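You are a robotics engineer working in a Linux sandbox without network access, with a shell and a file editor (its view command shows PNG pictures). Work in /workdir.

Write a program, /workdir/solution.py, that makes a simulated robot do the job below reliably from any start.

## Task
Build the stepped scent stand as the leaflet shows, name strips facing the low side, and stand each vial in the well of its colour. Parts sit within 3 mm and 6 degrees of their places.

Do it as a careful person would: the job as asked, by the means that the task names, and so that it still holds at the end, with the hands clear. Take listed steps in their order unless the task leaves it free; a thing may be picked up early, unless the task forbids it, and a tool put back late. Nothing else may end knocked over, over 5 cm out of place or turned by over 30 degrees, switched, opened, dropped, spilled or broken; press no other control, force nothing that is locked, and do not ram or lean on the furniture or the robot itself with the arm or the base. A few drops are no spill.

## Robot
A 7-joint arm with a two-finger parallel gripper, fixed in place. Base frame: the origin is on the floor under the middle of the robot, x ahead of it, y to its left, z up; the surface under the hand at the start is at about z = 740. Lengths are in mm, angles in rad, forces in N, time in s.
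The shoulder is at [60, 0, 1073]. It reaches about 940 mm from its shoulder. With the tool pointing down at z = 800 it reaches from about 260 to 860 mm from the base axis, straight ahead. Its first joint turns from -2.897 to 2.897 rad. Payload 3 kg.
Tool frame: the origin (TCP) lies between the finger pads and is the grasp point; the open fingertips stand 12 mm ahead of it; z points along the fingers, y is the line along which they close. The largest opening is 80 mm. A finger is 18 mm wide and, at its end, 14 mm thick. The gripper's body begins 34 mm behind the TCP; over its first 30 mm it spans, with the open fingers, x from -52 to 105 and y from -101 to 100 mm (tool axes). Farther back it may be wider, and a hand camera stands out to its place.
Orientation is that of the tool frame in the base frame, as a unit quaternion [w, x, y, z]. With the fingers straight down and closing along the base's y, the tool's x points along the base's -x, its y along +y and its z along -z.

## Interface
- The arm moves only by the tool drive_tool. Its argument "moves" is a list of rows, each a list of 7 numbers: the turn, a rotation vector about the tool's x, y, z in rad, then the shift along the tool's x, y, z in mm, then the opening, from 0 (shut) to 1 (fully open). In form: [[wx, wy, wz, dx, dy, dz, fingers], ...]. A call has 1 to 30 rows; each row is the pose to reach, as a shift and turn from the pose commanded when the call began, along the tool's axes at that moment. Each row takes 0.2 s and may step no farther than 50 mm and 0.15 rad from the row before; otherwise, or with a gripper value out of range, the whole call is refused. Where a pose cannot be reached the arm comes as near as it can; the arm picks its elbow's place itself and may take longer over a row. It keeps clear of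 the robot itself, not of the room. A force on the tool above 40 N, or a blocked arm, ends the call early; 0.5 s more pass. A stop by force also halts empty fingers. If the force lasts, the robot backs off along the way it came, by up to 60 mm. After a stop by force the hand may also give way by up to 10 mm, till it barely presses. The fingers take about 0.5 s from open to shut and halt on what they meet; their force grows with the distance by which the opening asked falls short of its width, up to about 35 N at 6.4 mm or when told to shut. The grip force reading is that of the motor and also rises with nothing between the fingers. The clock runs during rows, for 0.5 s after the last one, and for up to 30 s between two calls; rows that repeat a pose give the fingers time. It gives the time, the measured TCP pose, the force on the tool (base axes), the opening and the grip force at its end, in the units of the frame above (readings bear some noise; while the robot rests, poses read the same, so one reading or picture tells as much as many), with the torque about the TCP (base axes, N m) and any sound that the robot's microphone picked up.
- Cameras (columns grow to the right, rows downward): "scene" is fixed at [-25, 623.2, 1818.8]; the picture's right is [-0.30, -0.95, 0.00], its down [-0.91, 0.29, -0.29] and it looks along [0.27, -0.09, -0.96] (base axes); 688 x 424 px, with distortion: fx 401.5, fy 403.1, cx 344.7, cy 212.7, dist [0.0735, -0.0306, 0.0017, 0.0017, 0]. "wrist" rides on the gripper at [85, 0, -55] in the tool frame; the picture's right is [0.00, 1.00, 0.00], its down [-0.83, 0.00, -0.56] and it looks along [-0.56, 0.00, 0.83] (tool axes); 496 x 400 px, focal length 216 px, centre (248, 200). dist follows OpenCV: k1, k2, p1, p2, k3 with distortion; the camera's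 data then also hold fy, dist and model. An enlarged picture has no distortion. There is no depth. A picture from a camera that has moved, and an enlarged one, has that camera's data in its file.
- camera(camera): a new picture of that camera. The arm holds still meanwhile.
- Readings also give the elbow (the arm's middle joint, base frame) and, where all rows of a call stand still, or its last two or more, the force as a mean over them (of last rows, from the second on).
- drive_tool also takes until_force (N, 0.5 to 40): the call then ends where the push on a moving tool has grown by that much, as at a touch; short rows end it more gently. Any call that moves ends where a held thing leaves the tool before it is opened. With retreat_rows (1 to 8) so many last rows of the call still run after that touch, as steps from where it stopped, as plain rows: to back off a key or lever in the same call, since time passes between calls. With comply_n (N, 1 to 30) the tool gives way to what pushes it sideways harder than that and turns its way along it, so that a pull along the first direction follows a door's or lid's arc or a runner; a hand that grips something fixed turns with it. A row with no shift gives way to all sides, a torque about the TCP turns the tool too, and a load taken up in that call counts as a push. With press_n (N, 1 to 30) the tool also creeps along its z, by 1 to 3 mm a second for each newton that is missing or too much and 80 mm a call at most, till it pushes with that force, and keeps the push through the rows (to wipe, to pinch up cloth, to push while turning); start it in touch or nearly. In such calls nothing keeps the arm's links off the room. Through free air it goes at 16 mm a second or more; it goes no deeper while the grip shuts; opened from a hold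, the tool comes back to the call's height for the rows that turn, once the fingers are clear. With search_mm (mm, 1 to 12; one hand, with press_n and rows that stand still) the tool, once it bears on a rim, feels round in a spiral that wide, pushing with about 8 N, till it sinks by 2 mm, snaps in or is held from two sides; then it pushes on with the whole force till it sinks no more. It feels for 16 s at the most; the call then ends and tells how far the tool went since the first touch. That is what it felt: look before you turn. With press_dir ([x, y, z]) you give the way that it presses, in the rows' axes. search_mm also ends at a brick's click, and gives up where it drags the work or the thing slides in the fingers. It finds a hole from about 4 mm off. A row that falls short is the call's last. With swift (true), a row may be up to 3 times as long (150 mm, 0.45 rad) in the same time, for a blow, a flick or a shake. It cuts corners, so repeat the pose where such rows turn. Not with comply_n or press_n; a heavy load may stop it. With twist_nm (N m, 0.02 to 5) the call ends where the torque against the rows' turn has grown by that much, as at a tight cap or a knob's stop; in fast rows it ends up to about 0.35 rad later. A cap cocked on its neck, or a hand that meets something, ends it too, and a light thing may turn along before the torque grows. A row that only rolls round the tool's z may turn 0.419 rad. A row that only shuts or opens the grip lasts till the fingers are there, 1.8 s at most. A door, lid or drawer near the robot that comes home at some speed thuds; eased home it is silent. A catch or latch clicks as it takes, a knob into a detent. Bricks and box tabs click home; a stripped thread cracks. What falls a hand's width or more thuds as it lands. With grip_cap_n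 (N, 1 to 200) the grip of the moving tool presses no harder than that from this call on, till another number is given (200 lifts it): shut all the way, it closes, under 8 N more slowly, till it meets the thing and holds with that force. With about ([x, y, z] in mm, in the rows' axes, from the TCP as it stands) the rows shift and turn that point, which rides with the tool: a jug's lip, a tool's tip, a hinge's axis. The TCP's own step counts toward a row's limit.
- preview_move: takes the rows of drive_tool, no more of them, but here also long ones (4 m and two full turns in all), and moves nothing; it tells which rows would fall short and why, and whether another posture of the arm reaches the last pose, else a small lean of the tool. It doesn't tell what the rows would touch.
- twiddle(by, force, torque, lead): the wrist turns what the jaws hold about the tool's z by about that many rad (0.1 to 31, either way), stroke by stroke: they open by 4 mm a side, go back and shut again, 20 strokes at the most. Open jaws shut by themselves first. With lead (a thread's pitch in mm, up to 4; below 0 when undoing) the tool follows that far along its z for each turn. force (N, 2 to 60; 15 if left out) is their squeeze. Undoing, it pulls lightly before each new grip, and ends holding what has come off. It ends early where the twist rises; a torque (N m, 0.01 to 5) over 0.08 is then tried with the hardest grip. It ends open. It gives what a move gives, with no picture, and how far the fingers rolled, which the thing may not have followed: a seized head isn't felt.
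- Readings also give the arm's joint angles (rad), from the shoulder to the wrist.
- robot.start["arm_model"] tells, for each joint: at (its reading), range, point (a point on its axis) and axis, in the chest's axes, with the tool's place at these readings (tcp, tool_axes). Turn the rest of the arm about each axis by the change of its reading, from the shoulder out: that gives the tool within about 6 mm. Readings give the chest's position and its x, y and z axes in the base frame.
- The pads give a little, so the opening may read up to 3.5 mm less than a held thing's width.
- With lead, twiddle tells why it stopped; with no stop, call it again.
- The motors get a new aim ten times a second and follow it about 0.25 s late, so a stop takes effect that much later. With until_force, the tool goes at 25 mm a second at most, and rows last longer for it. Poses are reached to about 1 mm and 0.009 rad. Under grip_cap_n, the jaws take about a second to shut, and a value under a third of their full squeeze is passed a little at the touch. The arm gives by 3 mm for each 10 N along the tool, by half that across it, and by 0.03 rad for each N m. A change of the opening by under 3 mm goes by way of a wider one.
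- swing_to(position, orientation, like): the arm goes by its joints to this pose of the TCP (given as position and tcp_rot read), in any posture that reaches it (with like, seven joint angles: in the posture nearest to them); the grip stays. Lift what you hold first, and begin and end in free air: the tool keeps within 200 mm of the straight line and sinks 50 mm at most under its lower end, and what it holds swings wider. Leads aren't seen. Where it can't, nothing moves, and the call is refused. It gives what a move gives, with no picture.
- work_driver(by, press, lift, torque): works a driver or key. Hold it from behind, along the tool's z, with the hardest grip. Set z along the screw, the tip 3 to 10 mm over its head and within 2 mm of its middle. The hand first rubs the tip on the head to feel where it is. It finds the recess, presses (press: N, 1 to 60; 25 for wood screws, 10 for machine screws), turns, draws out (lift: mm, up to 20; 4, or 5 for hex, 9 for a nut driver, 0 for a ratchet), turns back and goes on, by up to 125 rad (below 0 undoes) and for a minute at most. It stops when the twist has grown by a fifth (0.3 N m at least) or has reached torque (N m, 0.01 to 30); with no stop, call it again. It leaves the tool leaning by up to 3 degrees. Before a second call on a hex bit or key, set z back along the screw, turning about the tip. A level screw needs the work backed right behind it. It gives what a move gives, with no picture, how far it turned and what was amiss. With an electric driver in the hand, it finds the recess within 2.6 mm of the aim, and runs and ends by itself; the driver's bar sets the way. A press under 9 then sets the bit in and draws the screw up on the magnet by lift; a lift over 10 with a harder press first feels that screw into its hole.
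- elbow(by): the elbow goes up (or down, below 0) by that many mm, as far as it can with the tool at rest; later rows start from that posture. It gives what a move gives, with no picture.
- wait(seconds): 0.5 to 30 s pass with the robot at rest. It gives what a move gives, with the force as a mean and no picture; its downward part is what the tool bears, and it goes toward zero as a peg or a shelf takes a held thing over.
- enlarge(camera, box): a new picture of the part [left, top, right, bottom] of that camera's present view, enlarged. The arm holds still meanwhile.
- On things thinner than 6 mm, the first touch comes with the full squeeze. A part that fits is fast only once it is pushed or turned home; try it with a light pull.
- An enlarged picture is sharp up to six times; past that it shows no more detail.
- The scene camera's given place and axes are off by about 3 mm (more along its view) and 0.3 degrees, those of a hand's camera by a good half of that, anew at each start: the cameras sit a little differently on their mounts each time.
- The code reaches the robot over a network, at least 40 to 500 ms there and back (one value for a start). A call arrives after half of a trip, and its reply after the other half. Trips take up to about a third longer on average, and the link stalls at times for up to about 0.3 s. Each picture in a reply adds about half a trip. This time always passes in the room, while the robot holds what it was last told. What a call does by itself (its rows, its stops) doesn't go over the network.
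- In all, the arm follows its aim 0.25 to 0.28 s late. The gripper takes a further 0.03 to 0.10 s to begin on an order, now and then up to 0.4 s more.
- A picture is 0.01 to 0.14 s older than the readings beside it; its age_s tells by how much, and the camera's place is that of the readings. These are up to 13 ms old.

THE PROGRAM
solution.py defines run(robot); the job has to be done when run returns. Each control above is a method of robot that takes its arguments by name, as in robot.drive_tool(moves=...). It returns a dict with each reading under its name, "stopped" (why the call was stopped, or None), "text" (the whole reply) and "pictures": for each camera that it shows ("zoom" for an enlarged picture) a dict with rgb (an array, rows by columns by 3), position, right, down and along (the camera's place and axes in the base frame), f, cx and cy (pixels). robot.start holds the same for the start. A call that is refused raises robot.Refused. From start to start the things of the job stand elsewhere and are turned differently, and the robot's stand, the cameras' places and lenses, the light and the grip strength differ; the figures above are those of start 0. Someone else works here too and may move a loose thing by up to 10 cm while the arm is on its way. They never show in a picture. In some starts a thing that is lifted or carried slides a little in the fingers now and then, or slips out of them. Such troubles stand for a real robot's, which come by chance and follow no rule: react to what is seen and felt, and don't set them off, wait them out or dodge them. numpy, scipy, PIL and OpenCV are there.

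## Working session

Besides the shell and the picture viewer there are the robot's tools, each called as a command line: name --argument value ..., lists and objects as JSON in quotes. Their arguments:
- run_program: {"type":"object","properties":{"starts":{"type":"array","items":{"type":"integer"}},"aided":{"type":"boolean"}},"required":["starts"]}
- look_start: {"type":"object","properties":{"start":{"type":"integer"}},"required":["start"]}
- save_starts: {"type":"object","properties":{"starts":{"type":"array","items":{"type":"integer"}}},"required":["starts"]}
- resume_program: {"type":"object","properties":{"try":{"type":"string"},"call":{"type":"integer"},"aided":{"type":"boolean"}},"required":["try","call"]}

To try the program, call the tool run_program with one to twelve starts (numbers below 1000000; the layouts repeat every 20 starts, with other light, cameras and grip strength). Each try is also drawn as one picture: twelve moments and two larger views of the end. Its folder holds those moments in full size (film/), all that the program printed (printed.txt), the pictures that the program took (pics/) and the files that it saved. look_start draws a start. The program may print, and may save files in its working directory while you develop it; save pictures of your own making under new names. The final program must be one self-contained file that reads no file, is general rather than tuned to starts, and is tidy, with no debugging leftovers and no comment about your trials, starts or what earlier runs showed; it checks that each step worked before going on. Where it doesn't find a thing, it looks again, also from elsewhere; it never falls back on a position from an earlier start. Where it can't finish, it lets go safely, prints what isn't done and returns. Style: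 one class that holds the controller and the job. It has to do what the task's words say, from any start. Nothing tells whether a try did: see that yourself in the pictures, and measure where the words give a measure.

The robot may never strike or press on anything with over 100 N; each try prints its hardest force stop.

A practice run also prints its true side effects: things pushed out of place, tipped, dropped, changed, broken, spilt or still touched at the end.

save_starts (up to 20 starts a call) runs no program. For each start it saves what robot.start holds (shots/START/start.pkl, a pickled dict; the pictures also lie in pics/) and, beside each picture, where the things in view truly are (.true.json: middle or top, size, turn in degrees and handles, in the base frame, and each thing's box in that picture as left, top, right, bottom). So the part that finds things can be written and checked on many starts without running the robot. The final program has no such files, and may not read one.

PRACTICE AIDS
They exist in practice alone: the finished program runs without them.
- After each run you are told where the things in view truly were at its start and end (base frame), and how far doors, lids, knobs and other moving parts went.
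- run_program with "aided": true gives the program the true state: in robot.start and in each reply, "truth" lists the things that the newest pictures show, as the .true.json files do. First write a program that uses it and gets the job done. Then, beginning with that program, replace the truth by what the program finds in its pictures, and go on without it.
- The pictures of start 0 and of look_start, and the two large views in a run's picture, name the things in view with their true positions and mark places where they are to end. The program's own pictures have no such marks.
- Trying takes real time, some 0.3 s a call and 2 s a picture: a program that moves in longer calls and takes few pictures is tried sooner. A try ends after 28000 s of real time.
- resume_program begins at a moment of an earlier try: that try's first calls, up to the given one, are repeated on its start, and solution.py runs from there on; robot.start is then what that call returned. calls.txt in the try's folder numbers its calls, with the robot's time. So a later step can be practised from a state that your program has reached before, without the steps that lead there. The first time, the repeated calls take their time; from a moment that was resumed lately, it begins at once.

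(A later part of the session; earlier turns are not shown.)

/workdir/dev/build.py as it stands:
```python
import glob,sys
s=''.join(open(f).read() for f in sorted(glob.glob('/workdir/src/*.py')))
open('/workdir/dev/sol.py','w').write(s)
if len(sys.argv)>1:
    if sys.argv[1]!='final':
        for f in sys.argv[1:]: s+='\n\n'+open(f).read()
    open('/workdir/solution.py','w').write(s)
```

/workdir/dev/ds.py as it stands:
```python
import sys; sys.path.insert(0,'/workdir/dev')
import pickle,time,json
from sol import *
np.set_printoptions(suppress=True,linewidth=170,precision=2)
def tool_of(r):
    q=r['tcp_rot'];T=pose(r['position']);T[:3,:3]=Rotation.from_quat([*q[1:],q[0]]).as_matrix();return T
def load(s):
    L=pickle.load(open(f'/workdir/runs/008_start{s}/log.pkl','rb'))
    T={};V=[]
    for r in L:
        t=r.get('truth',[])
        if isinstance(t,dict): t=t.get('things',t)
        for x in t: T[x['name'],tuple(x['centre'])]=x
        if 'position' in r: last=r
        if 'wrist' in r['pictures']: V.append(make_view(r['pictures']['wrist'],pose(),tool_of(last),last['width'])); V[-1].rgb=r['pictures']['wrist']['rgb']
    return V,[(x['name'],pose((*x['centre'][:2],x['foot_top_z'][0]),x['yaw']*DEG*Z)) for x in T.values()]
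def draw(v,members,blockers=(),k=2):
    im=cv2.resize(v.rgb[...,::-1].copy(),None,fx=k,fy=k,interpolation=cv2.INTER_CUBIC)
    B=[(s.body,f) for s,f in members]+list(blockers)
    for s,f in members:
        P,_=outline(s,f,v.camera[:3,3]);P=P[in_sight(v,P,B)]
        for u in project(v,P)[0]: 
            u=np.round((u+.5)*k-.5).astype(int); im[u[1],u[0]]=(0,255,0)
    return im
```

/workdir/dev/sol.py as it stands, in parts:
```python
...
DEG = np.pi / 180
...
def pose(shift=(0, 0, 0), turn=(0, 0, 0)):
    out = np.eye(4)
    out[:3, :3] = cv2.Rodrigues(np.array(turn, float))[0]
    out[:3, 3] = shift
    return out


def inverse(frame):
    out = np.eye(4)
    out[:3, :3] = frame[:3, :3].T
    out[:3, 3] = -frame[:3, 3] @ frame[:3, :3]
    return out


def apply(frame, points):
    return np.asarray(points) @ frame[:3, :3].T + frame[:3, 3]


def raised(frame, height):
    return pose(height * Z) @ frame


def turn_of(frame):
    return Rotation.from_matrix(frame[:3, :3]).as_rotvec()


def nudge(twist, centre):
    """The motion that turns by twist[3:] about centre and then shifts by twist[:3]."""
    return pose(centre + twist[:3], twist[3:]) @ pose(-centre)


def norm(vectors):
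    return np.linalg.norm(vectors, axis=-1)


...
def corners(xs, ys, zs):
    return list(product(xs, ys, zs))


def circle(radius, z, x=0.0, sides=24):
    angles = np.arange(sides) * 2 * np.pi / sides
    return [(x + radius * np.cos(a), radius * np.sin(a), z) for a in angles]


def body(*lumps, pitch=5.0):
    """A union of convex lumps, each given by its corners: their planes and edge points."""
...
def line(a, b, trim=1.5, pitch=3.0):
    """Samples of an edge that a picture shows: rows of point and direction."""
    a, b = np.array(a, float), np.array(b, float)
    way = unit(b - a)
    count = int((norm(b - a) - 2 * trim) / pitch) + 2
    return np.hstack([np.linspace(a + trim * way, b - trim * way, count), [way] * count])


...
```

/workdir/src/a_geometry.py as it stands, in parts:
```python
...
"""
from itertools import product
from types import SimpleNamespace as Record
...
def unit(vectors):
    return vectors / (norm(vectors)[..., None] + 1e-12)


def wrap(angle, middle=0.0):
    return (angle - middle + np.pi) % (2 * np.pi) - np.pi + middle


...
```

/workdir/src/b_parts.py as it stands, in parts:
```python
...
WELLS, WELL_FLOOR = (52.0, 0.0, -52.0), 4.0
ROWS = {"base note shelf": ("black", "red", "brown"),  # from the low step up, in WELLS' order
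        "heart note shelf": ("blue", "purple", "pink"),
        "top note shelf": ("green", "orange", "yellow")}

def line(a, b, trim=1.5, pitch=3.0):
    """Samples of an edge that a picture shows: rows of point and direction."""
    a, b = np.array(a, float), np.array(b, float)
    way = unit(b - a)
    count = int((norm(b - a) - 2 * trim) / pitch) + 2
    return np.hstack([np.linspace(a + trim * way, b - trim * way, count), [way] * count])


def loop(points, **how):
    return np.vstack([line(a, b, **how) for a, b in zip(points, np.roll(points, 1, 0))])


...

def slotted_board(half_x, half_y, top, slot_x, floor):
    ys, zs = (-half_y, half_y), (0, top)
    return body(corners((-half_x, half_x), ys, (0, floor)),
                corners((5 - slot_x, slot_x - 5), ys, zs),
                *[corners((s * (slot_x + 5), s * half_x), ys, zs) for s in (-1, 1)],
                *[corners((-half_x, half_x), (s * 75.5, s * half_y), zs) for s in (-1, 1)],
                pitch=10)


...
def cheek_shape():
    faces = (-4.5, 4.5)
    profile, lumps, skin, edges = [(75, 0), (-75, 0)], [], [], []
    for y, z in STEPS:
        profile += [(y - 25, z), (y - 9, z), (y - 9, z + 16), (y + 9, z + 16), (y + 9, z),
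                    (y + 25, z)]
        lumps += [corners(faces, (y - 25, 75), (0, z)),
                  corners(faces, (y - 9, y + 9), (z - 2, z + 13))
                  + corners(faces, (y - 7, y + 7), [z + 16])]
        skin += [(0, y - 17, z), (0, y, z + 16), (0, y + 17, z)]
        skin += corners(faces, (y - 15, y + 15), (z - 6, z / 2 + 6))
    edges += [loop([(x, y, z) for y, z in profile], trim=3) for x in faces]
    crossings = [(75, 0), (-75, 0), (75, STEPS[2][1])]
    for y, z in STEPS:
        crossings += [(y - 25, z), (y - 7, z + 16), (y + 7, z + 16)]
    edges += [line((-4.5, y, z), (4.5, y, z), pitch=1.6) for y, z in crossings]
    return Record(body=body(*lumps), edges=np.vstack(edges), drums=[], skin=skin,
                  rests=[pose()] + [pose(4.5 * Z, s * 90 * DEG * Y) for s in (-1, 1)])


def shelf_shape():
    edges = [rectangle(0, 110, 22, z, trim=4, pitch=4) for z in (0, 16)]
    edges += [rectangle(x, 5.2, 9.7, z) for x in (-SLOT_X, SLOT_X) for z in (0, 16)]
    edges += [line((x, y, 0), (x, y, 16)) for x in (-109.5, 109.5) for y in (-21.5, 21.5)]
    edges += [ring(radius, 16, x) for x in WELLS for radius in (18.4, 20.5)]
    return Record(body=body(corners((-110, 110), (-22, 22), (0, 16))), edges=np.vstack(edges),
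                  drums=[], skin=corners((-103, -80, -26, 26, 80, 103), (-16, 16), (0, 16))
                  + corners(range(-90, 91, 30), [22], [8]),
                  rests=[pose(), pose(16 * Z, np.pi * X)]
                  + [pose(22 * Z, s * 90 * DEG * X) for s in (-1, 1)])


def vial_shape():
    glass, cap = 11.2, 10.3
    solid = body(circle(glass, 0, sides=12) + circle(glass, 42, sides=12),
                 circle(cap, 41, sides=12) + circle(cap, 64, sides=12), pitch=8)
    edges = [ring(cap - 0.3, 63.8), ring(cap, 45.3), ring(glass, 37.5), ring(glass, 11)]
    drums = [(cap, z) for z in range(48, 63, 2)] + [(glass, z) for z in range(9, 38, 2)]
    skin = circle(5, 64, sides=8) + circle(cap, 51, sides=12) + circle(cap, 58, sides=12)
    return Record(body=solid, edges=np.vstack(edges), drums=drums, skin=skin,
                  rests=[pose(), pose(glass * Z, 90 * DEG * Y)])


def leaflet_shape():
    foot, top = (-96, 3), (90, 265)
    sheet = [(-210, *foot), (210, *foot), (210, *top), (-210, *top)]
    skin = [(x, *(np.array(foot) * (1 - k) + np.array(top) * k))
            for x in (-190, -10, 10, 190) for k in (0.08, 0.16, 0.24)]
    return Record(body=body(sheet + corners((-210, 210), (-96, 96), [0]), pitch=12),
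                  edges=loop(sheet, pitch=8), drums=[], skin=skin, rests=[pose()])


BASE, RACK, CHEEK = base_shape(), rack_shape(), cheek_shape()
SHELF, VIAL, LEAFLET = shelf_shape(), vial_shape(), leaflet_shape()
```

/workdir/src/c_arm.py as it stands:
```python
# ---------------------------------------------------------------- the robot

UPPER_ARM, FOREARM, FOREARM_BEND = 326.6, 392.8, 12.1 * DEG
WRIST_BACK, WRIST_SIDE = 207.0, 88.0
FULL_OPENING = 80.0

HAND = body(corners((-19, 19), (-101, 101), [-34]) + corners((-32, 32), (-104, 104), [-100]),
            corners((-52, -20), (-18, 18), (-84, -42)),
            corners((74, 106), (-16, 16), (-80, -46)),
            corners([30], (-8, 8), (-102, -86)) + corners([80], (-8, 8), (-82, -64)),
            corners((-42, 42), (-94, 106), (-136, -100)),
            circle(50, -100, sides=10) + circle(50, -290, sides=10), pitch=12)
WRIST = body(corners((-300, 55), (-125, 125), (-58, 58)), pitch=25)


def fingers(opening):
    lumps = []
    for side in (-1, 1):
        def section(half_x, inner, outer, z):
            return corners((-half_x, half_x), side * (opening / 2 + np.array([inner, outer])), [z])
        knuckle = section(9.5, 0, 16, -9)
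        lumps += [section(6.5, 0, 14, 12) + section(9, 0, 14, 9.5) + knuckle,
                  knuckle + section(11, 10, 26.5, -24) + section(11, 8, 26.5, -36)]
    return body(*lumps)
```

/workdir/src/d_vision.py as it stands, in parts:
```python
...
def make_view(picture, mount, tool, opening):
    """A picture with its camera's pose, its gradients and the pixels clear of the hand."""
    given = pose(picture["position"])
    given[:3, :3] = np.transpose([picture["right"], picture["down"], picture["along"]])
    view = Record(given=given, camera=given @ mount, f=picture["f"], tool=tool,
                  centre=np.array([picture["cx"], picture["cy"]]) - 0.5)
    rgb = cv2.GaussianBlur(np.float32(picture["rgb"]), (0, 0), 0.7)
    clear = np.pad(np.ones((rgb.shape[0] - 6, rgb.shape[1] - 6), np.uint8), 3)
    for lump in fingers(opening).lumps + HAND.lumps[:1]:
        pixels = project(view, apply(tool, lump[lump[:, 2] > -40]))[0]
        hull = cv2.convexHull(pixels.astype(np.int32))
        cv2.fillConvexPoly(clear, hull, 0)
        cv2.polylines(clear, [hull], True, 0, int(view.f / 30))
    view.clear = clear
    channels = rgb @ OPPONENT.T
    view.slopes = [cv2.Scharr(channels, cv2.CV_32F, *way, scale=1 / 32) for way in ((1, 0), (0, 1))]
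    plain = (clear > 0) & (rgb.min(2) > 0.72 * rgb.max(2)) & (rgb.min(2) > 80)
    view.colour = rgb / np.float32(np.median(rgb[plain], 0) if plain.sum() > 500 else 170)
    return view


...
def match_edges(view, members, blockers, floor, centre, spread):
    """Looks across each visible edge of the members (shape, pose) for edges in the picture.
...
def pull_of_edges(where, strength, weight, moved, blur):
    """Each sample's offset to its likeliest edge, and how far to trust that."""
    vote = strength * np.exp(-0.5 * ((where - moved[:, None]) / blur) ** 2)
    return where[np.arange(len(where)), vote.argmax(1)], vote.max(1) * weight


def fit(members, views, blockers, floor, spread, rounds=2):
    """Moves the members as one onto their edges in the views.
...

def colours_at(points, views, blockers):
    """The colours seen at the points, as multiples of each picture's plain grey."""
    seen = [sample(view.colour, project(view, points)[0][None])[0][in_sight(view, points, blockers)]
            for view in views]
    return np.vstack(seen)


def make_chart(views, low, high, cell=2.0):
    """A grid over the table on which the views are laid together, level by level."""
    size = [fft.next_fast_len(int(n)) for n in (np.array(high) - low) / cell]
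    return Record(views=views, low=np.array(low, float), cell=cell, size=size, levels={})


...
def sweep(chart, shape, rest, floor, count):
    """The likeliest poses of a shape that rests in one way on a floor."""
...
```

View /workdir/view/a.png

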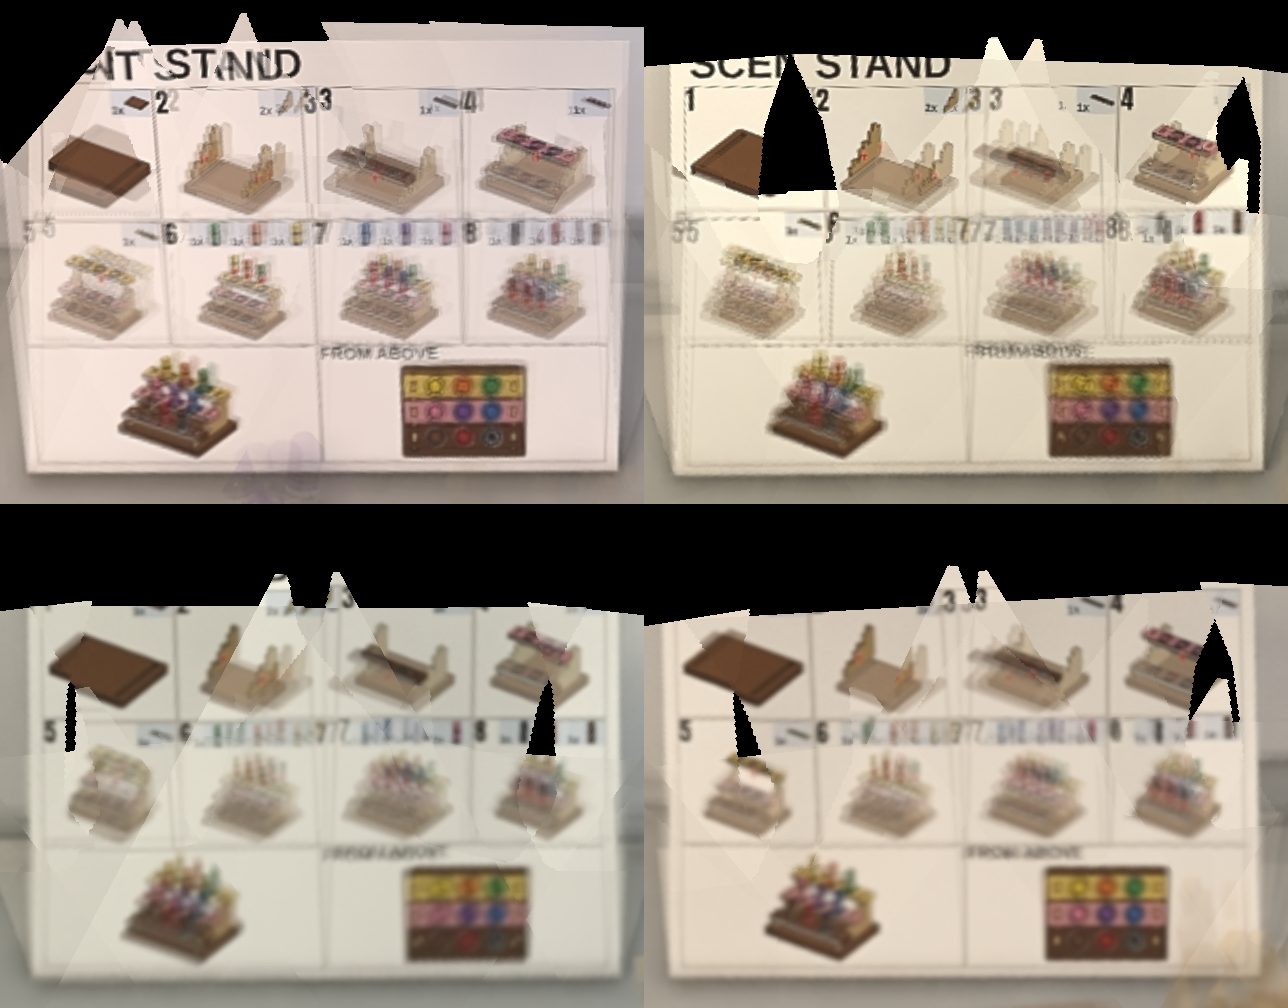

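```bash
cd /workdir; python3 - <<'E'
p='src/b_parts.py';s=open(p).read()
a=s.index('def leaflet_shape');b=s.index('BASE, RACK, CHEEK =')
s=s[:a]+'''def leaflet_shape():
    def printed(*spots):
        return [(x, up * np.sin(35 * DEG) - 96, up * np.cos(35 * DEG) + 8) for x, up in spots]
    sheet = printed((-210, 0), (210, 0), (210, 315), (-210, 315))
    plan = printed((58, 10.5), (145, 10.5), (145, 75), (58, 75))
    return Record(body=body(sheet + corners((-210, 210), (-96, 96), [0]), pitch=12),
                  edges=np.vstack([loop(sheet, pitch=12), loop(plan, trim=4)]), drums=[],
                  skin=printed(*product((-190, -165, -30, 30, 175), (20, 45, 70))), rests=[pose()])


'''+s[b:]
open(p,'w').write(s)
p='src/d_vision.py';s=open(p).read()
a=s.index('def colours_at')
s=s[:a]+'''def calibrate(members, views, blockers, floor, mount):
    """One step of fitting the camera's mount and the things on the table to all views.

    Gives the new mount, the table's rise and each member's motion.
    """
    spread = np.array([2.5] * 3 + [0.01] * 3 + [5] + [5, 5, 0.05] * len(members))
    normal, target = np.diag(spread ** -2), np.zeros(len(spread))
    target[:6] = -np.r_[mount[:3, 3], turn_of(mount)] / spread[:6] ** 2
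    for (i, member), view in product(enumerate(members), views):
        centre, eye, axes = member[1][:3, 3], view.camera[:3, 3], view.camera[:3, :3]
        alone = fit([member], [view], blockers, floor, (2, 2, 1, 0, 0, 0.005), rounds=1)
        if alone.score < 0.35 or alone.amount < 20:
            continue
        moved = member[0], alone.motion @ member[1]
        *edges, jacobian = match_edges(view, [moved], blockers, floor, centre, 0)
        offset, trust = pull_of_edges(*edges, np.zeros(len(jacobian)), 0.8)
        offset += jacobian @ np.r_[moved[1][:3, 3] - centre, turn_of(alone.motion)]
        rows = np.zeros((len(offset), len(spread)))
        rows[:, :3] = -jacobian[:, :3] @ axes
        rows[:, 3:6] = -(jacobian[:, 3:] + np.cross(centre - eye, jacobian[:, :3])) @ axes
        rows[:, 6] = jacobian[:, 2]
        rows[:, 7 + 3 * i:10 + 3 * i] = jacobian[:, [0, 1, 5]]
        normal += rows.T * trust @ rows
        target += rows.T @ (trust * offset)
    step = np.linalg.solve(normal, target)
    motions = [nudge(np.array([x, y, step[6], 0, 0, yaw]), frame[:3, 3])
               for (x, y, yaw), (_, frame) in zip(step[7:].reshape(-1, 3), members)]
    return mount @ pose(step[:3], step[3:6]), step[6], motions


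'''+s[a:]
open(p,'w').write(s)
E
python3 dev/build.py; cat > dev/t3.py <<'E'
from ds import *
SH={'slotted':BASE,'rack':RACK,'shelf':SHELF,'vial':VIAL,'leaflet':LEAFLET,'stepped':CHEEK}
def shape(n):
    for k in SH:
        if k in n: return SH[k]
COL={}
for s in range(20,30):
    V,T=load(s)
    T=[(n,shape(n),f) for n,f in T if shape(n)]
    B=[(sh.body,f) for n,sh,f in T if sh in (CHEEK,)]
    M=[(sh,f) for n,sh,f in T if sh is SHELF or sh is BASE or sh is VIAL]; M0=list(M)
    mount=pose();fl=740;t=time.time()
    for it in range(3):
        mount,dz,mo=calibrate(M,V,B,fl,mount);fl+=dz
        M=[(sh,m@f) for m,(sh,f) in zip(mo,M)]
        for v in V:v.camera=v.given@mount
    E=np.array([a[1][:3,3]-b[1][:3,3] for a,b in zip(M,M0)])
    print(s,'%.1fs'%(time.time()-t),mount[:3,3],turn_of(mount)/DEG,'floor %.2f'%fl,'err',E.mean(0),E.std(0))
    P=np.array([v.camera[:2,3] for v in V]); lo,hi=P.min(0)-200,P.max(0)+400
    C=sweep(make_chart(V,lo,hi,3.),LEAFLET,pose(),fl,8)
    G=[f for n,sh,f in T if sh is LEAFLET]
    R=[fit([(LEAFLET,c)],V,[],fl,(8,8,0,0,0,.02)) for c in C]
    print('   leaflet',[(int(norm((r.motion@c)[:2,3]-G[0][:2,3])) if G else -1,int(r.score*100),int(r.amount)) for r,c in zip(R,C)])
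    for n,sh,f in T:
        f=raised(f,fl-740);f=fit([(sh,f)],V,[],fl,(2,2,0,0,0,.01)).motion@f
        COL.setdefault(n,[]).append(colours_at(apply(f,sh.skin),V,[(sh.body,f)]+B))
        if sh is SHELF:
            for x,c in zip(WELLS,ROWS[n]): COL.setdefault('ring '+c,[]).append(colours_at(apply(f,circle(15.8,16,x)),V,[]))
pickle.dump(COL,open('dev/col.pkl','wb'))
E
sed -i 's/if sh in (CHEEK,)/if sh is CHEEK/' dev/t3.py; python3 dev/t3.py; cat > dev/t4.py <<'E'
from ds import *
COL=pickle.load(open('dev/col.pkl','rb'))
for n in sorted(COL):
    c=np.vstack(COL[n]);h=cv2.cvtColor(c[None],cv2.COLOR_RGB2HSV)[0]
    m=np.degrees(np.angle(np.exp(1j*np.radians(h[:,0])).mean()));h[:,0]=(h[:,0]-m+180)%360-180+m
    print('%-18s'%n,np.percentile(h[:,0],[5,50,95]).round(),np.percentile(h[:,1],[5,50,95]),np.percentile(h[:,2],[5,50,95]))
E
python3 dev/t4.py
```

```text
20 3.1s [-1.01 -2.07 -0.64] [-0.08 -0.02  0.15] floor 739.24 err [ 0.45 -0.77 -0.76] [0.29 0.38 0.  ]
   leaflet [(1, 71, 505), (810, 27, 237), (198, 21, 83), (201, 16, 77), (610, 35, 366), (617, 35, 391), (789, 28, 247), (626, 33, 451)]
21 3.2s [ 2.04  1.98 -3.14] [ 0.01 -0.06 -0.02] floor 740.97 err [-0.19  0.08  0.97] [0.48 0.32 0.  ]
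   leaflet [(2, 69, 529), (194, 42, 127), (193, 40, 131), (309, 33, 474), (512, 23, 460), (504, 20, 462), (342, 33, 464), (209, 42, 133)]
22 2.7s [-0.67 -0.29  1.57] [ 0.08  0.07 -0.09] floor 738.64 err [ 0.9   0.21 -1.36] [0.32 0.38 0.  ]
   leaflet [(0, 69, 566), (193, 48, 276), (258, 16, 431), (197, 48, 290), (241, 25, 451), (227, 18, 460), (219, 19, 469), (193, 46, 255)]
23 2.6s [1.63 2.48 3.48] [-0.2   0.02 -0.17] floor 738.45 err [-0.46  0.87 -1.55] [0.4  0.29 0.  ]
   leaflet [(-1, 71, 444), (-1, 31, 347), (-1, 32, 337), (-1, 25, 406), (-1, 29, 373), (-1, 28, 488), (-1, 23, 447), (-1, 22, 62)]
24 2.4s [ 0.38 -2.    0.61] [-0.09 -0.04  0.01] floor 739.49 err [ 0.44 -0.04 -0.51] [0.31 0.44 0.  ]
   leaflet [(0, 67, 837), (372, 19, 556), (808, 23, 183), (191, 30, 463), (413, 15, 384), (778, 24, 191), (737, 22, 231), (711, 24, 255)]
25 3.3s [0.79 0.87 0.42] [-0.04  0.13 -0.09] floor 738.42 err [ 0.3   0.44 -1.58] [0.3  0.28 0.  ]
   leaflet [(2, 70, 485), (312, 44, 315), (681, 31, 328), (328, 44, 299), (195, 24, 68), (198, 22, 70), (562, 23, 552), (563, 23, 554)]
26 3.2s [-0.58 -1.51  1.89] [-0.11  0.14  0.03] floor 736.49 err [ 0.11 -0.48 -3.51] [0.31 0.32 0.  ]
   leaflet [(705, 25, 487), (1, 59, 483), (811, 28, 283), (535, 10, 344), (665, 27, 446), (655, 25, 485), (771, 21, 409), (659, 25, 438)]
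27 2.8s [ 0.02  0.92 -5.19] [-0.05  0.06 -0.09] floor 742.25 err [ 0.63 -0.9   2.25] [0.35 0.37 0.  ]
   leaflet [(2, 71, 502), (194, 36, 145), (194, 41, 140), (279, 21, 565), (320, 19, 534), (303, 19, 547), (484, 17, 617), (695, 26, 245)]
28 2.6s [0.22 0.32 2.14] [0.   0.2  0.27] floor 738.24 err [ 1.79  0.53 -1.76] [0.56 0.45 0.  ]
   leaflet [(0, 73, 442), (190, 21, 55), (183, 21, 60), (184, 17, 48), (191, 18, 61), (687, 25, 442), (202, 18, 70), (728, 21, 465)]
29 3.0s [-0.8  -0.49 -3.65] [-0.12  0.05 -0.02] floor 741.45 err [ 0.73 -0.25  1.45] [0.51 0.32 0.  ]
   leaflet [(669, 33, 402), (1, 73, 379), (650, 32, 394), (645, 33, 415), (390, 18, 521), (691, 26, 377), (659, 31, 415), (669, 28, 393)]
base note shelf    [20. 21. 24.] [0.21 0.42 0.47] [0.38 0.7  0.79]
black scent vial   [-144. -109.   33.] [0.01 0.05 0.17] [0.25 0.41 0.77]
blue scent vial    [-145. -143. -141.] [0.33 0.57 0.66] [0.76 1.07 1.52]
brown scent vial   [-46.  20.  23.] [0.08 0.38 0.51] [0.52 0.73 1.14]
cheek rack         [24. 31. 33.] [0.25 0.46 0.51] [0.63 0.88 1.12]
green scent vial   [121. 132. 153.] [0.21 0.41 0.51] [0.62 0.84 1.16]
heart note shelf   [-18. -10.  -3.] [0.18 0.24 0.27] [0.55 1.28 1.4 ]
leaflet            [-160.   10.   54.] [0.   0.03 0.1 ] [1.26 1.39 1.52]
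orange scent vial  [16. 24. 26.] [0.34 0.67 0.8 ] [0.94 1.2  1.53]
pink scent vial    [-36. -21. -10.] [0.21 0.35 0.4 ] [0.9  1.2  1.58]
purple scent vial  [-105.  -93.  -85.] [0.21 0.41 0.49] [0.68 0.93 1.4 ]
red scent vial     [-14.   2.   5.] [0.26 0.57 0.71] [0.72 0.97 1.37]
ring black         [-4. 23. 32.] [0.04 0.12 0.23] [0.35 0.52 0.92]
ring blue          [-141. -130.  -88.] [0.15 0.28 0.48] [0.89 1.04 1.16]
ring brown         [14. 21. 23.] [0.14 0.33 0.43] [0.64 0.79 1.04]
ring green         [ 67.  97. 119.] [0.26 0.34 0.39] [0.69 0.92 1.06]
ring orange        [24. 26. 31.] [0.43 0.57 0.69] [1.   1.25 1.39]
ring pink          [-25. -18. -12.] [0.21 0.26 0.32] [1.16 1.29 1.39]
ring purple        [-87. -76. -47.] [0.17 0.26 0.38] [0.81 0.97 1.12]
ring red           [1. 5. 9.] [0.25 0.47 0.61] [0.81 1.   1.18]
ring yellow        [47. 49. 53.] [0.41 0.53 0.65] [1.12 1.35 1.49]
slotted base       [18. 24. 25.] [0.29 0.43 0.48] [0.61 0.77 0.92]
stepped cheek      [29. 34. 36.] [0.17 0.42 0.52] [0.57 0.94 1.29]
top note shelf     [44. 47. 49.] [0.36 0.48 0.52] [0.59 1.31 1.45]
yellow scent vial  [46. 50. 52.] [0.34 0.65 0.78] [0.94 1.22 1.49]
```

```bash
cd /workdir; cat > dev/t5.py <<'E'
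from ds import *
o=[]
for s in (21,23,24,25):
    V,T=load(s)
    m=np.median([v.rgb for v in V],0).astype(np.uint8)
    o.append(cv2.resize(np.hstack([m[250:330,100:180],m[250:330,316:396]]),None,fx=4,fy=4,interpolation=cv2.INTER_CUBIC))
cv2.imwrite('view/a.png',np.vstack([np.hstack(o[:2]),np.hstack(o[2:])])[...,::-1])
E
python3 dev/t5.py
```

```text
(no output)
```

View /workdir/view/a.png

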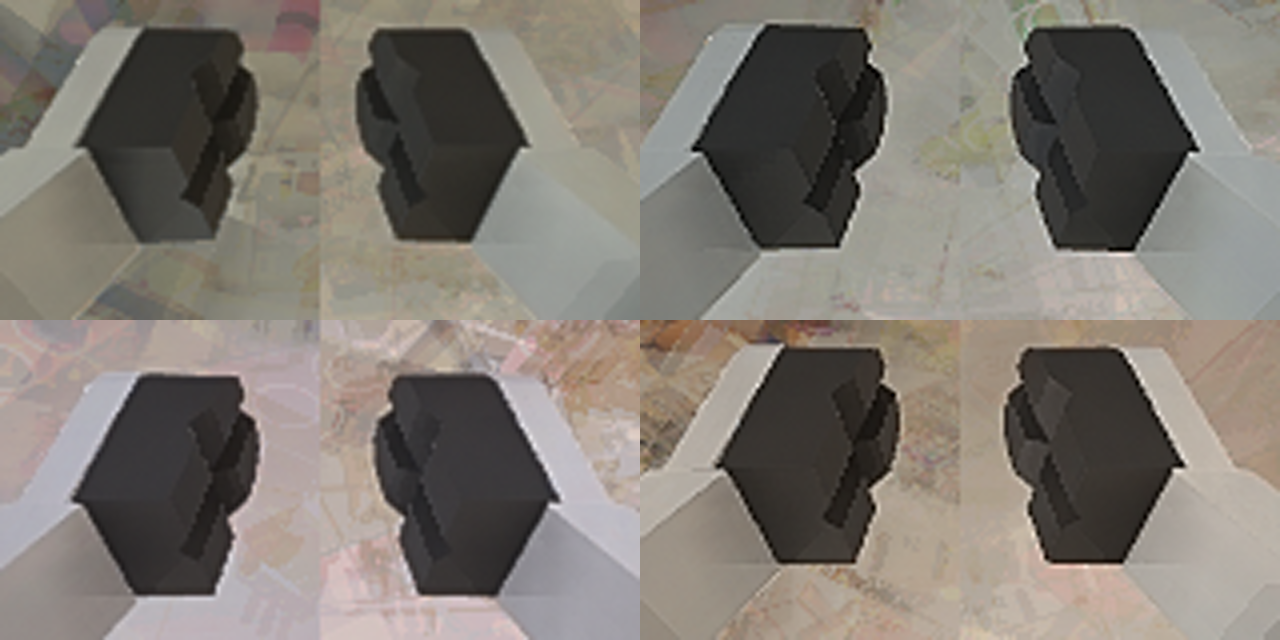

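```bash
cd /workdir; cat > dev/t6.py <<'E'
from ds import *
import sol,inspect
exec(inspect.getsource(sol.calibrate).replace("[0.01] * 3 + [5]","[0.01] * 3 + [0.001]"))
def PAD(zt,yf,yb,zb):
    return [np.vstack([line((9,s*42,zt),(9,s*48,zt),trim=0,pitch=1) for s in(-1,1)]),
     np.vstack([line((9,s*yf,-4),(9,s*yf,7),trim=0,pitch=1) for s in(-1,1)]),
     np.vstack([line((-7,s*yb,zb),(7,s*yb,zb),trim=0,pitch=1) for s in(-1,1)]),
     np.vstack([line((-9,s*42,zb),(-9,s*47,zb),trim=0,pitch=1) for s in(-1,1)])]
A=[]
for s in range(20,30):
    V,T=load(s)
    M=[(SHELF if 'shelf' in n else BASE if 'slotted' in n else VIAL,f) for n,f in T if any(k in n for k in('shelf','slotted','vial'))]
    B=[(CHEEK.body,f) for n,f in T if 'stepped' in n]
    mount=pose()
    for it in range(3):
        mount,dz,mo=calibrate(M,V,B,740,mount)
        M=[(sh,m@f) for m,(sh,f) in zip(mo,M)]
        for v in V:v.camera=v.given@mount
    rel=np.array([(inverse(v.tool)@v.given)[:3,3] for v in V]); rr=np.array([turn_of(inverse(v.tool)@v.given) for v in V])
    res=[]
    for E,ax in zip(PAD(9.5,49.5,48.5,-6.3),(2,1,1,2)):
      for half in np.split(E,2):
        o=[]
        for v in V:
            v.clear[:]=1
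            sh=Record(edges=half,drums=[],body=body(corners((0,1),(0,1),(50,51))))
            *e,J=match_edges(v,[(sh,v.tool)],[],0,v.tool[:3,3],np.array([.5,.5,.5,0,0,0]))
            off,tr=pull_of_edges(*e,np.zeros(len(J)),3)
            o+=list(off/(J[:,:3]@v.tool[:3,ax]))
        res.append(np.median(o))
    A.append(res);print(s,mount[:3,3],np.array(res),rel.mean(0),rel.std(0),rr.std(0)*1000)
print(np.mean(A,0),np.std(A,0))
E
python3 dev/t6.py
```

```text
20 [-1.01 -1.64 -1.28] [ 0.24  0.3  -1.21 -0.7  -0.2  -1.89  1.31  1.14] [ 85.08  -0.29 -54.23] [0.21 0.22 0.13] [0.66 1.09 0.84]
21 [ 2.05  1.44 -2.33] [-0.45 -0.4   0.29 -0.11  0.88 -0.42  0.73  0.76] [ 85.15  -0.22 -54.33] [0.22 0.26 0.14] [1.46 0.73 0.45]
22 [-0.67  0.47  0.44] [-1.09 -0.99  0.17 -0.66  0.04 -0.59  0.17  0.16] [ 84.86  -0.17 -54.28] [0.19 0.21 0.15] [0.62 0.84 0.69]
23 [1.63 3.36 2.19] [-0.24 -0.28  0.94  0.58  1.62 -0.12  0.83  0.84] [ 85.82   0.39 -53.64] [0.17 0.18 0.2 ] [0.99 0.83 0.66]
24 [ 0.38 -1.71  0.19] [ 0.46  0.51 -0.59 -0.21  0.49 -1.39  1.39  1.31] [ 84.84  -0.27 -54.12] [0.22 0.22 0.15] [1.03 0.87 0.75]
25 [ 0.79  1.75 -0.89] [-0.5  -0.43  0.45 -0.3   0.92 -0.74  0.8   0.77] [ 84.85   0.04 -54.24] [0.14 0.23 0.18] [0.52 1.1  0.96]
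26 [-0.59  0.46 -1.01] [ 0.4   0.4  -0.75 -0.05  0.37 -1.37  1.39  1.42] [ 85.27   0.03 -54.41] [0.15 0.3  0.16] [0.76 0.84 1.07]
27 [ 0.01 -0.33 -3.33] [-0.69 -0.66 -0.75 -1.48 -0.54 -1.66  0.66  0.51] [ 85.16  -0.3  -54.03] [0.22 0.17 0.15] [1.03 0.49 1.08]
28 [0.22 1.3  0.69] [-1.86 -1.93  0.63 -1.66 -0.19 -0.71 -0.23 -0.42] [ 84.84   0.08 -54.36] [0.13 0.09 0.18] [1.67 1.21 1.06]
29 [-0.8  -1.29 -2.46] [-0.3  -0.34 -0.34 -0.9   0.22 -1.5   0.89  0.88] [ 85.12  -0.34 -54.21] [0.18 0.18 0.11] [0.93 0.69 0.74]
[-0.4  -0.38 -0.12 -0.55  0.36 -1.04  0.79  0.74] [0.67 0.69 0.67 0.65 0.61 0.56 0.49 0.52]
```

```bash
cd /workdir
python3 - <<'E'
p='src/c_arm.py';s=open(p).read()
s=s.replace('''WRIST = body(corners((-300, 55), (-125, 125), (-58, 58)), pitch=25)
''','''WRIST = body(corners((-300, 55), (-125, 125), (-58, 58)), pitch=25)
PADS = Record(drums=[], body=body(HAND.lumps[0]), edges=np.vstack([  # of the open fingers
    line(np.multiply(a, (1, side, 1)), np.multiply(b, (1, side, 1)), trim=0, pitch=1)
    for side in (-1, 1)
    for a, b in (((9, 42, 9.1), (9, 48, 9.1)), ((9, 49.3, -4), (9, 49.3, 7)),
                 ((7, 48.1, -5.6), (-7, 48.1, -5.6)), ((-9, 42, -5.6), (-9, 47, -5.6)))]))
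POINTING_DOWN = pose(turn=np.pi * Y)
''')
s=s.replace('def fingers(opening):','@lru_cache\ndef fingers(opening):')
s+='''def tilt_of(tool):
    return np.arccos(np.clip(-tool[2, 2], -1, 1))


def posture(shoulder, tool):
    """The arm at a tool pose, elbow up: spare reach, wrist angles and the wrist's pose."""
    axis = tool[:3, 2]
    knuckle = tool[:3, 3] - WRIST_BACK * axis - shoulder
    forearm = unit(knuckle)
    for _ in range(5):
        outward = unit(forearm - (forearm @ axis) * axis)
        wrist = knuckle - WRIST_SIDE * outward
        span, ahead = norm(wrist), unit(wrist * (1, 1, 0))
        cosine = (span ** 2 + FOREARM ** 2 - UPPER_ARM ** 2) / (2 * span * FOREARM)
        dip = np.arccos(min(cosine, 1)) - np.arcsin(wrist[2] / span)
        forearm = ahead * np.cos(dip + FOREARM_BEND) - Z * np.sin(dip + FOREARM_BEND)
    frame = pose(shoulder + wrist, np.arctan2(ahead[1], ahead[0]) * Z) @ pose(turn=dip * Y)
    return Record(spare=UPPER_ARM + FOREARM - span, wrist=frame,
                  twist=np.arccos(np.clip(np.cross(outward, axis) @ frame[:3, 1], -1, 1)),
                  bend=np.arctan2(forearm @ outward, forearm @ axis),
                  roll=wrap(np.arctan2(outward @ tool[:3, 1], -outward @ tool[:3, 0]), -45 * DEG))


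def to_polar(shoulder, tool):
    """A tool pose as bearing, distance and height from the shoulder, roll, and lean (two)."""
    x, y, _ = tool[:3, 3] - shoulder
    bearing = np.arctan2(y, x)
    lean = unit(np.cross(-tool[2, :3], Z)) * tilt_of(tool)
    upright = tool @ pose(turn=-lean)
    roll = bearing - np.arctan2(-upright[1, 0], -upright[0, 0])
    return np.array([bearing, np.hypot(x, y), tool[2, 3],
                     wrap(roll, posture(shoulder, tool).roll), *lean[:2]])


def from_polar(shoulder, polar, spare=-np.inf):
    """The tool pose of polar values, drawn in as far as needed to keep some spare reach."""
    bearing, distance, height, roll, *lean = polar
    ahead = np.array([np.cos(bearing), np.sin(bearing), 0])
    tool = pose((*shoulder[:2], height) + distance * ahead, (bearing - roll) * Z)
    tool = tool @ POINTING_DOWN @ pose(turn=(*lean, 0))
    for _ in range(4):
        lack = spare - posture(shoulder, tool).spare
        if lack < 0.2:
            break
        tool[:3, 3] -= lack * ahead
    return tool


def paced(poses, stride, swing):
    """Poses along a path, at most a stride and a swing apart, easing in and out."""
    moves = [(b[:3, 3] - a[:3, 3], turn_of(inverse(a) @ b)) for a, b in zip(poses, poses[1:])]
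    marks = np.cumsum([0] + [max(norm(s) / stride, norm(t) / swing, 1e-6) for s, t in moves])
    count = int(np.ceil(marks[-1])) + (2 if marks[-1] * stride > 10 and stride > 5 else 0)
    steps = np.minimum(np.arange(1, count + 1), np.arange(count, 0, -1)).clip(0, 3)
    out = []
    for at in np.interp(np.cumsum(steps) / steps.sum() * marks[-1], marks, range(len(marks))):
        i = min(int(at), len(moves) - 1)
        out.append(pose(moves[i][0] * (at - i)) @ poses[i] @ pose(turn=moves[i][1] * (at - i)))
    return out


'''
open(p,'w').write(s)
p='src/a_geometry.py';s=open(p).read()
s=s.replace('from itertools','from functools import lru_cache\nfrom itertools')
open(p,'w').write(s)

p='src/d_vision.py';s=open(p).read()
a=s.index('def calibrate');b=s.index('def colours_at')
s=s[:a]+'''def calibrate(members, views, blockers, floor, mount):
    """One step of fitting the camera's mount to the finger pads and to things on the table.

    Gives the new mount, the table's rise and each member's motion.
    """
    spread = np.array([3] * 3 + [0.01] * 3 + [10] + [5, 5, 0.05] * len(members))
    normal, target = np.diag(spread ** -2), np.zeros(len(spread))
    target[:6] = -np.r_[mount[:3, 3], turn_of(mount)] / spread[:6] ** 2
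    sights = [(i, member, view) for (i, member), view in product(enumerate(members), views)]
    sights += [(None, (PADS, view.tool), Record(**{**vars(view), "clear": view.clear | 1}))
               for view in views]
    for i, (shape, frame), view in sights:
        alone = fit([(shape, frame)], [view], blockers, floor, (2, 2, 2, 0, 0, 0.005), rounds=1)
        moved = alone.motion @ frame
        centre, eye, axes = frame[:3, 3], view.camera[:3, 3], view.camera[:3, :3]
        found = match_edges(view, [(shape, moved)], blockers, floor, centre, 0)
        if alone.score < 0.35 or alone.amount < 20 or not found:
            continue
        *edges, jacobian = found
        offset, trust = pull_of_edges(*edges, np.zeros(len(jacobian)), 0.8)
        offset += jacobian @ np.r_[moved[:3, 3] - centre, turn_of(alone.motion)]
        rows = np.zeros((len(offset), len(spread)))
        rows[:, :3] = -jacobian[:, :3] @ axes
        rows[:, 3:6] = -(jacobian[:, 3:] + np.cross(centre - eye, jacobian[:, :3])) @ axes
        if i is not None:
            rows[:, [7 + 3 * i, 8 + 3 * i, 6, 9 + 3 * i]] = jacobian[:, [0, 1, 2, 5]]
        normal += rows.T * trust @ rows
        target += rows.T @ (trust * offset)
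    step = np.linalg.solve(normal, target)
    motions = [nudge(np.array([x, y, step[6], 0, 0, yaw]), frame[:3, 3])
               for (x, y, yaw), (_, frame) in zip(step[7:].reshape(-1, 3), members)]
    return mount @ pose(step[:3], step[3:6]), step[6], motions


'''+s[b:]
s=s.replace('fingers(opening).lumps','fingers(round(opening)).lumps')
s=s.replace('''def make_chart(''','''def paint_share(colours, paint):
    """The share of the colours that fit a paint."""
    hue, leeway, least, most, darkest, lightest = PAINTS[paint]
    h, s, v = cv2.cvtColor(colours[None], cv2.COLOR_RGB2HSV)[0].T
    return np.mean((abs((h - hue + 180) % 360 - 180) <= leeway) & (least <= s) & (s <= most)
                   & (darkest <= v) & (v <= lightest))


def make_chart(''')
open(p,'w').write(s)

p='src/b_parts.py';s=open(p).read()
s=s.replace('''

def line(''','''
PAINTS = {  # hue and its leeway in degrees, range of saturation, range of brightness
    "black": (0, 180, 0, 0.27, 0, 0.8), "red": (0, 12, 0.28, 1, 0.4, 3),
    "brown": (20, 12, 0.18, 0.6, 0.2, 1.15), "blue": (220, 25, 0.15, 1, 0.4, 3),
    "purple": (272, 27, 0.15, 1, 0.4, 3), "pink": (338, 22, 0.12, 0.5, 0.45, 3),
    "green": (120, 50, 0.15, 1, 0.35, 3), "orange": (25, 11, 0.5, 1, 0.7, 3),
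    "yellow": (51, 10, 0.25, 1, 0.45, 3), "beech": (33, 9, 0.15, 0.65, 0.3, 3),
    "paper": (0, 180, 0, 0.16, 0.95, 3)}


def line(''',1)
s=s.replace('''def slotted_board(''','''def grasps_at(point, closing, approach, width, leans, cost):
    """Grasps with the pads' middle at a point, leaning about the line along which they close."""
    grasps = []
    for side, lean in product((-1, 1), leans):
        square = pose(point)
        square[:3, :3] = np.transpose([np.cross(side * closing, approach), side * closing, approach])
        grasps.append(Record(pose=square @ pose(turn=lean * DEG * Y) @ pose(-3 * Z), width=width,
                             cost=cost + (lean / 22) ** 2 + abs(lean) / 30))
    return grasps


def slotted_board(''')
s=s.replace('''    return Record(body=body(*lumps), edges=np.vstack(edges), drums=[], skin=skin,
''','''    grasps = [grasp for y, z, cost in ((36, 79, 0), (36, 84, 0.5), (50, 88, 1.5), (0, 62, 1),
                                       (0, 52, 1), (-14, 50, 2), (-50, 26, 8))
              for grasp in grasps_at((0, y, z), X, -Z, 9, range(-50, 51, 10), cost)]
    return Record(body=body(*lumps), edges=np.vstack(edges), drums=[], skin=skin, grasps=grasps,
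''')
a=s.index('    return Record(body=body(corners((-110, 110)');b=s.index('def vial_shape')
s=s[:a]+'''    skin = corners((-103, -80, -26, 26, 80, 103), (-16, 16), (0, 16))
    skin += corners(range(-90, 91, 30), [22], [8])
    grasps = [grasp for x in range(-75, 76, 15) for lean in range(-50, 51, 10)
              for grasp in grasps_at((x, 0, 11 + min(abs(lean) / 20, 2)), Y, -Z, 44, [lean],
                                     (x / 35) ** 2 + abs(x) / 40)]
    return Record(body=body(corners((-110, 110), (-22, 22), (0, 16))), edges=np.vstack(edges),
                  drums=[], skin=skin, grasps=grasps,
                  rests=[pose(), pose(16 * Z, np.pi * X)]
                  + [pose(22 * Z, s * 90 * DEG * X) for s in (-1, 1)])


'''+s[b:]
s=s.replace('''    return Record(body=solid, edges=np.vstack(edges), drums=drums, skin=skin,
''','''    grasps = [grasp for z, cost in ((54, 0), (58, 1.5)) for lean in range(-50, 51, 5)
              for grasp in grasps_at((0, 0, z), Y, -Z, 20.6, [lean], cost)[:1]]
    return Record(body=solid, edges=np.vstack(edges), drums=drums, skin=skin, grasps=grasps,
''')
open(p,'w').write(s)
E
python3 dev/build.py; cat > dev/layouts.py <<'E'
from ds import *
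out={}
for s in range(20):
    T={}
    for k in (s,s+20):
        for c in ('scene','wrist'):
            for x in json.load(open(f'shots/{k}/pics/000_{c}.true.json'))['things']: T[x['name'],tuple(x['centre'])]=x
    T=[(x['name'],pose((*x['centre'][:2],x['foot_top_z'][0]),x['yaw']*DEG*Z)) for x in T.values()]
    if not any('rack' in n for n,f in T):
        a,b=[f for n,f in T if 'stepped' in n];r=a.copy();r[:3,3]=(a[:3,3]+b[:3,3])/2-4*Z;T.append(('cheek rack',r))
    if not any('leaflet' in n for n,f in T):
        best=None
        for k in (s,s+20):
            c=dict(pickle.load(open(f'shots/{k}/start.pkl','rb'))['pictures']['scene'])
            K=np.array([[c['f'],0,c['cx']],[0,c['fy'],c['cy']],[0,0,1]]);K2=K.copy();K2[1,1]=c['f']
            c['rgb']=cv2.undistort(c['rgb'],K,np.array(c['dist']),None,K2)
            V=[make_view(c,pose(),pose((-300,-300,1000)),80)]
            for cc in sweep(make_chart(V,(100,0),(1300,1200),3.),LEAFLET,pose(),740,10):
                r=fit([(LEAFLET,cc)],V,[],740,(8,8,0,0,0,.02))
                if r.amount>40 and(best is None or r.score>best[0]):best=r.score,r.motion@cc
        print(s,best[0],best[1][:3,3],turn_of(best[1])/DEG);T.append(('leaflet',best[1]))
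    out[s]=T
pickle.dump(out,open('dev/layouts.pkl','wb'))
E
python3 dev/layouts.py
```

```text
0 0.7098535023191278 [ 472.32 1029.51  740.  ] [  0.     0.   135.64]
1 0.8115698009124065 [798.1  538.44 740.  ] [  0.     0.   -43.78]
2 0.7107512767251167 [689.67 566.67 740.  ] [  0.    0.  -44.3]
3 0.948332475010862 [1112.38  392.04  740.  ] [ 0.    0.   86.72]
5 0.597764275808101 [721.98 691.97 740.  ] [  0.    -0.   -50.34]
6 0.77690737074349 [664.36 752.1  740.  ] [ -0.     0.   -47.15]
7 0.73349361348045 [761.83 550.13 740.  ] [  0.     0.   -47.71]
8 0.6586109153791998 [745.53 645.88 740.  ] [  0.     0.   -45.33]
9 0.8604536613593066 [805.24 652.87 740.  ] [  0.    -0.   -42.89]
10 0.866662318997316 [572.15 785.26 740.  ] [ -0.    -0.   -48.29]
11 0.9630901614583124 [648.64 954.46 740.  ] [   0.     -0.   -174.93]
12 0.8347630597942142 [1037.18  848.43  740.  ] [ 0.    0.   92.71]
13 0.7066931266990454 [1135.31  605.79  740.  ] [ 0.    0.   73.23]
14 0.6397056873511172 [631.92 678.96 740.  ] [  0.     0.   -40.51]
15 0.5658547859925585 [517.75 946.85 740.  ] [  0.     0.   135.26]
16 0.8286122884852459 [848.51 585.32 740.  ] [ -0.    -0.   -44.89]
17 0.6490728154102325 [845.08 500.8  740.  ] [  0.     0.   -46.14]
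18 0.6439551903210196 [780.48 695.52 740.  ] [ -0.    -0.   -45.68]
19 0.7951506909326952 [693.67 776.67 740.  ] [  0.     0.   135.63]
```

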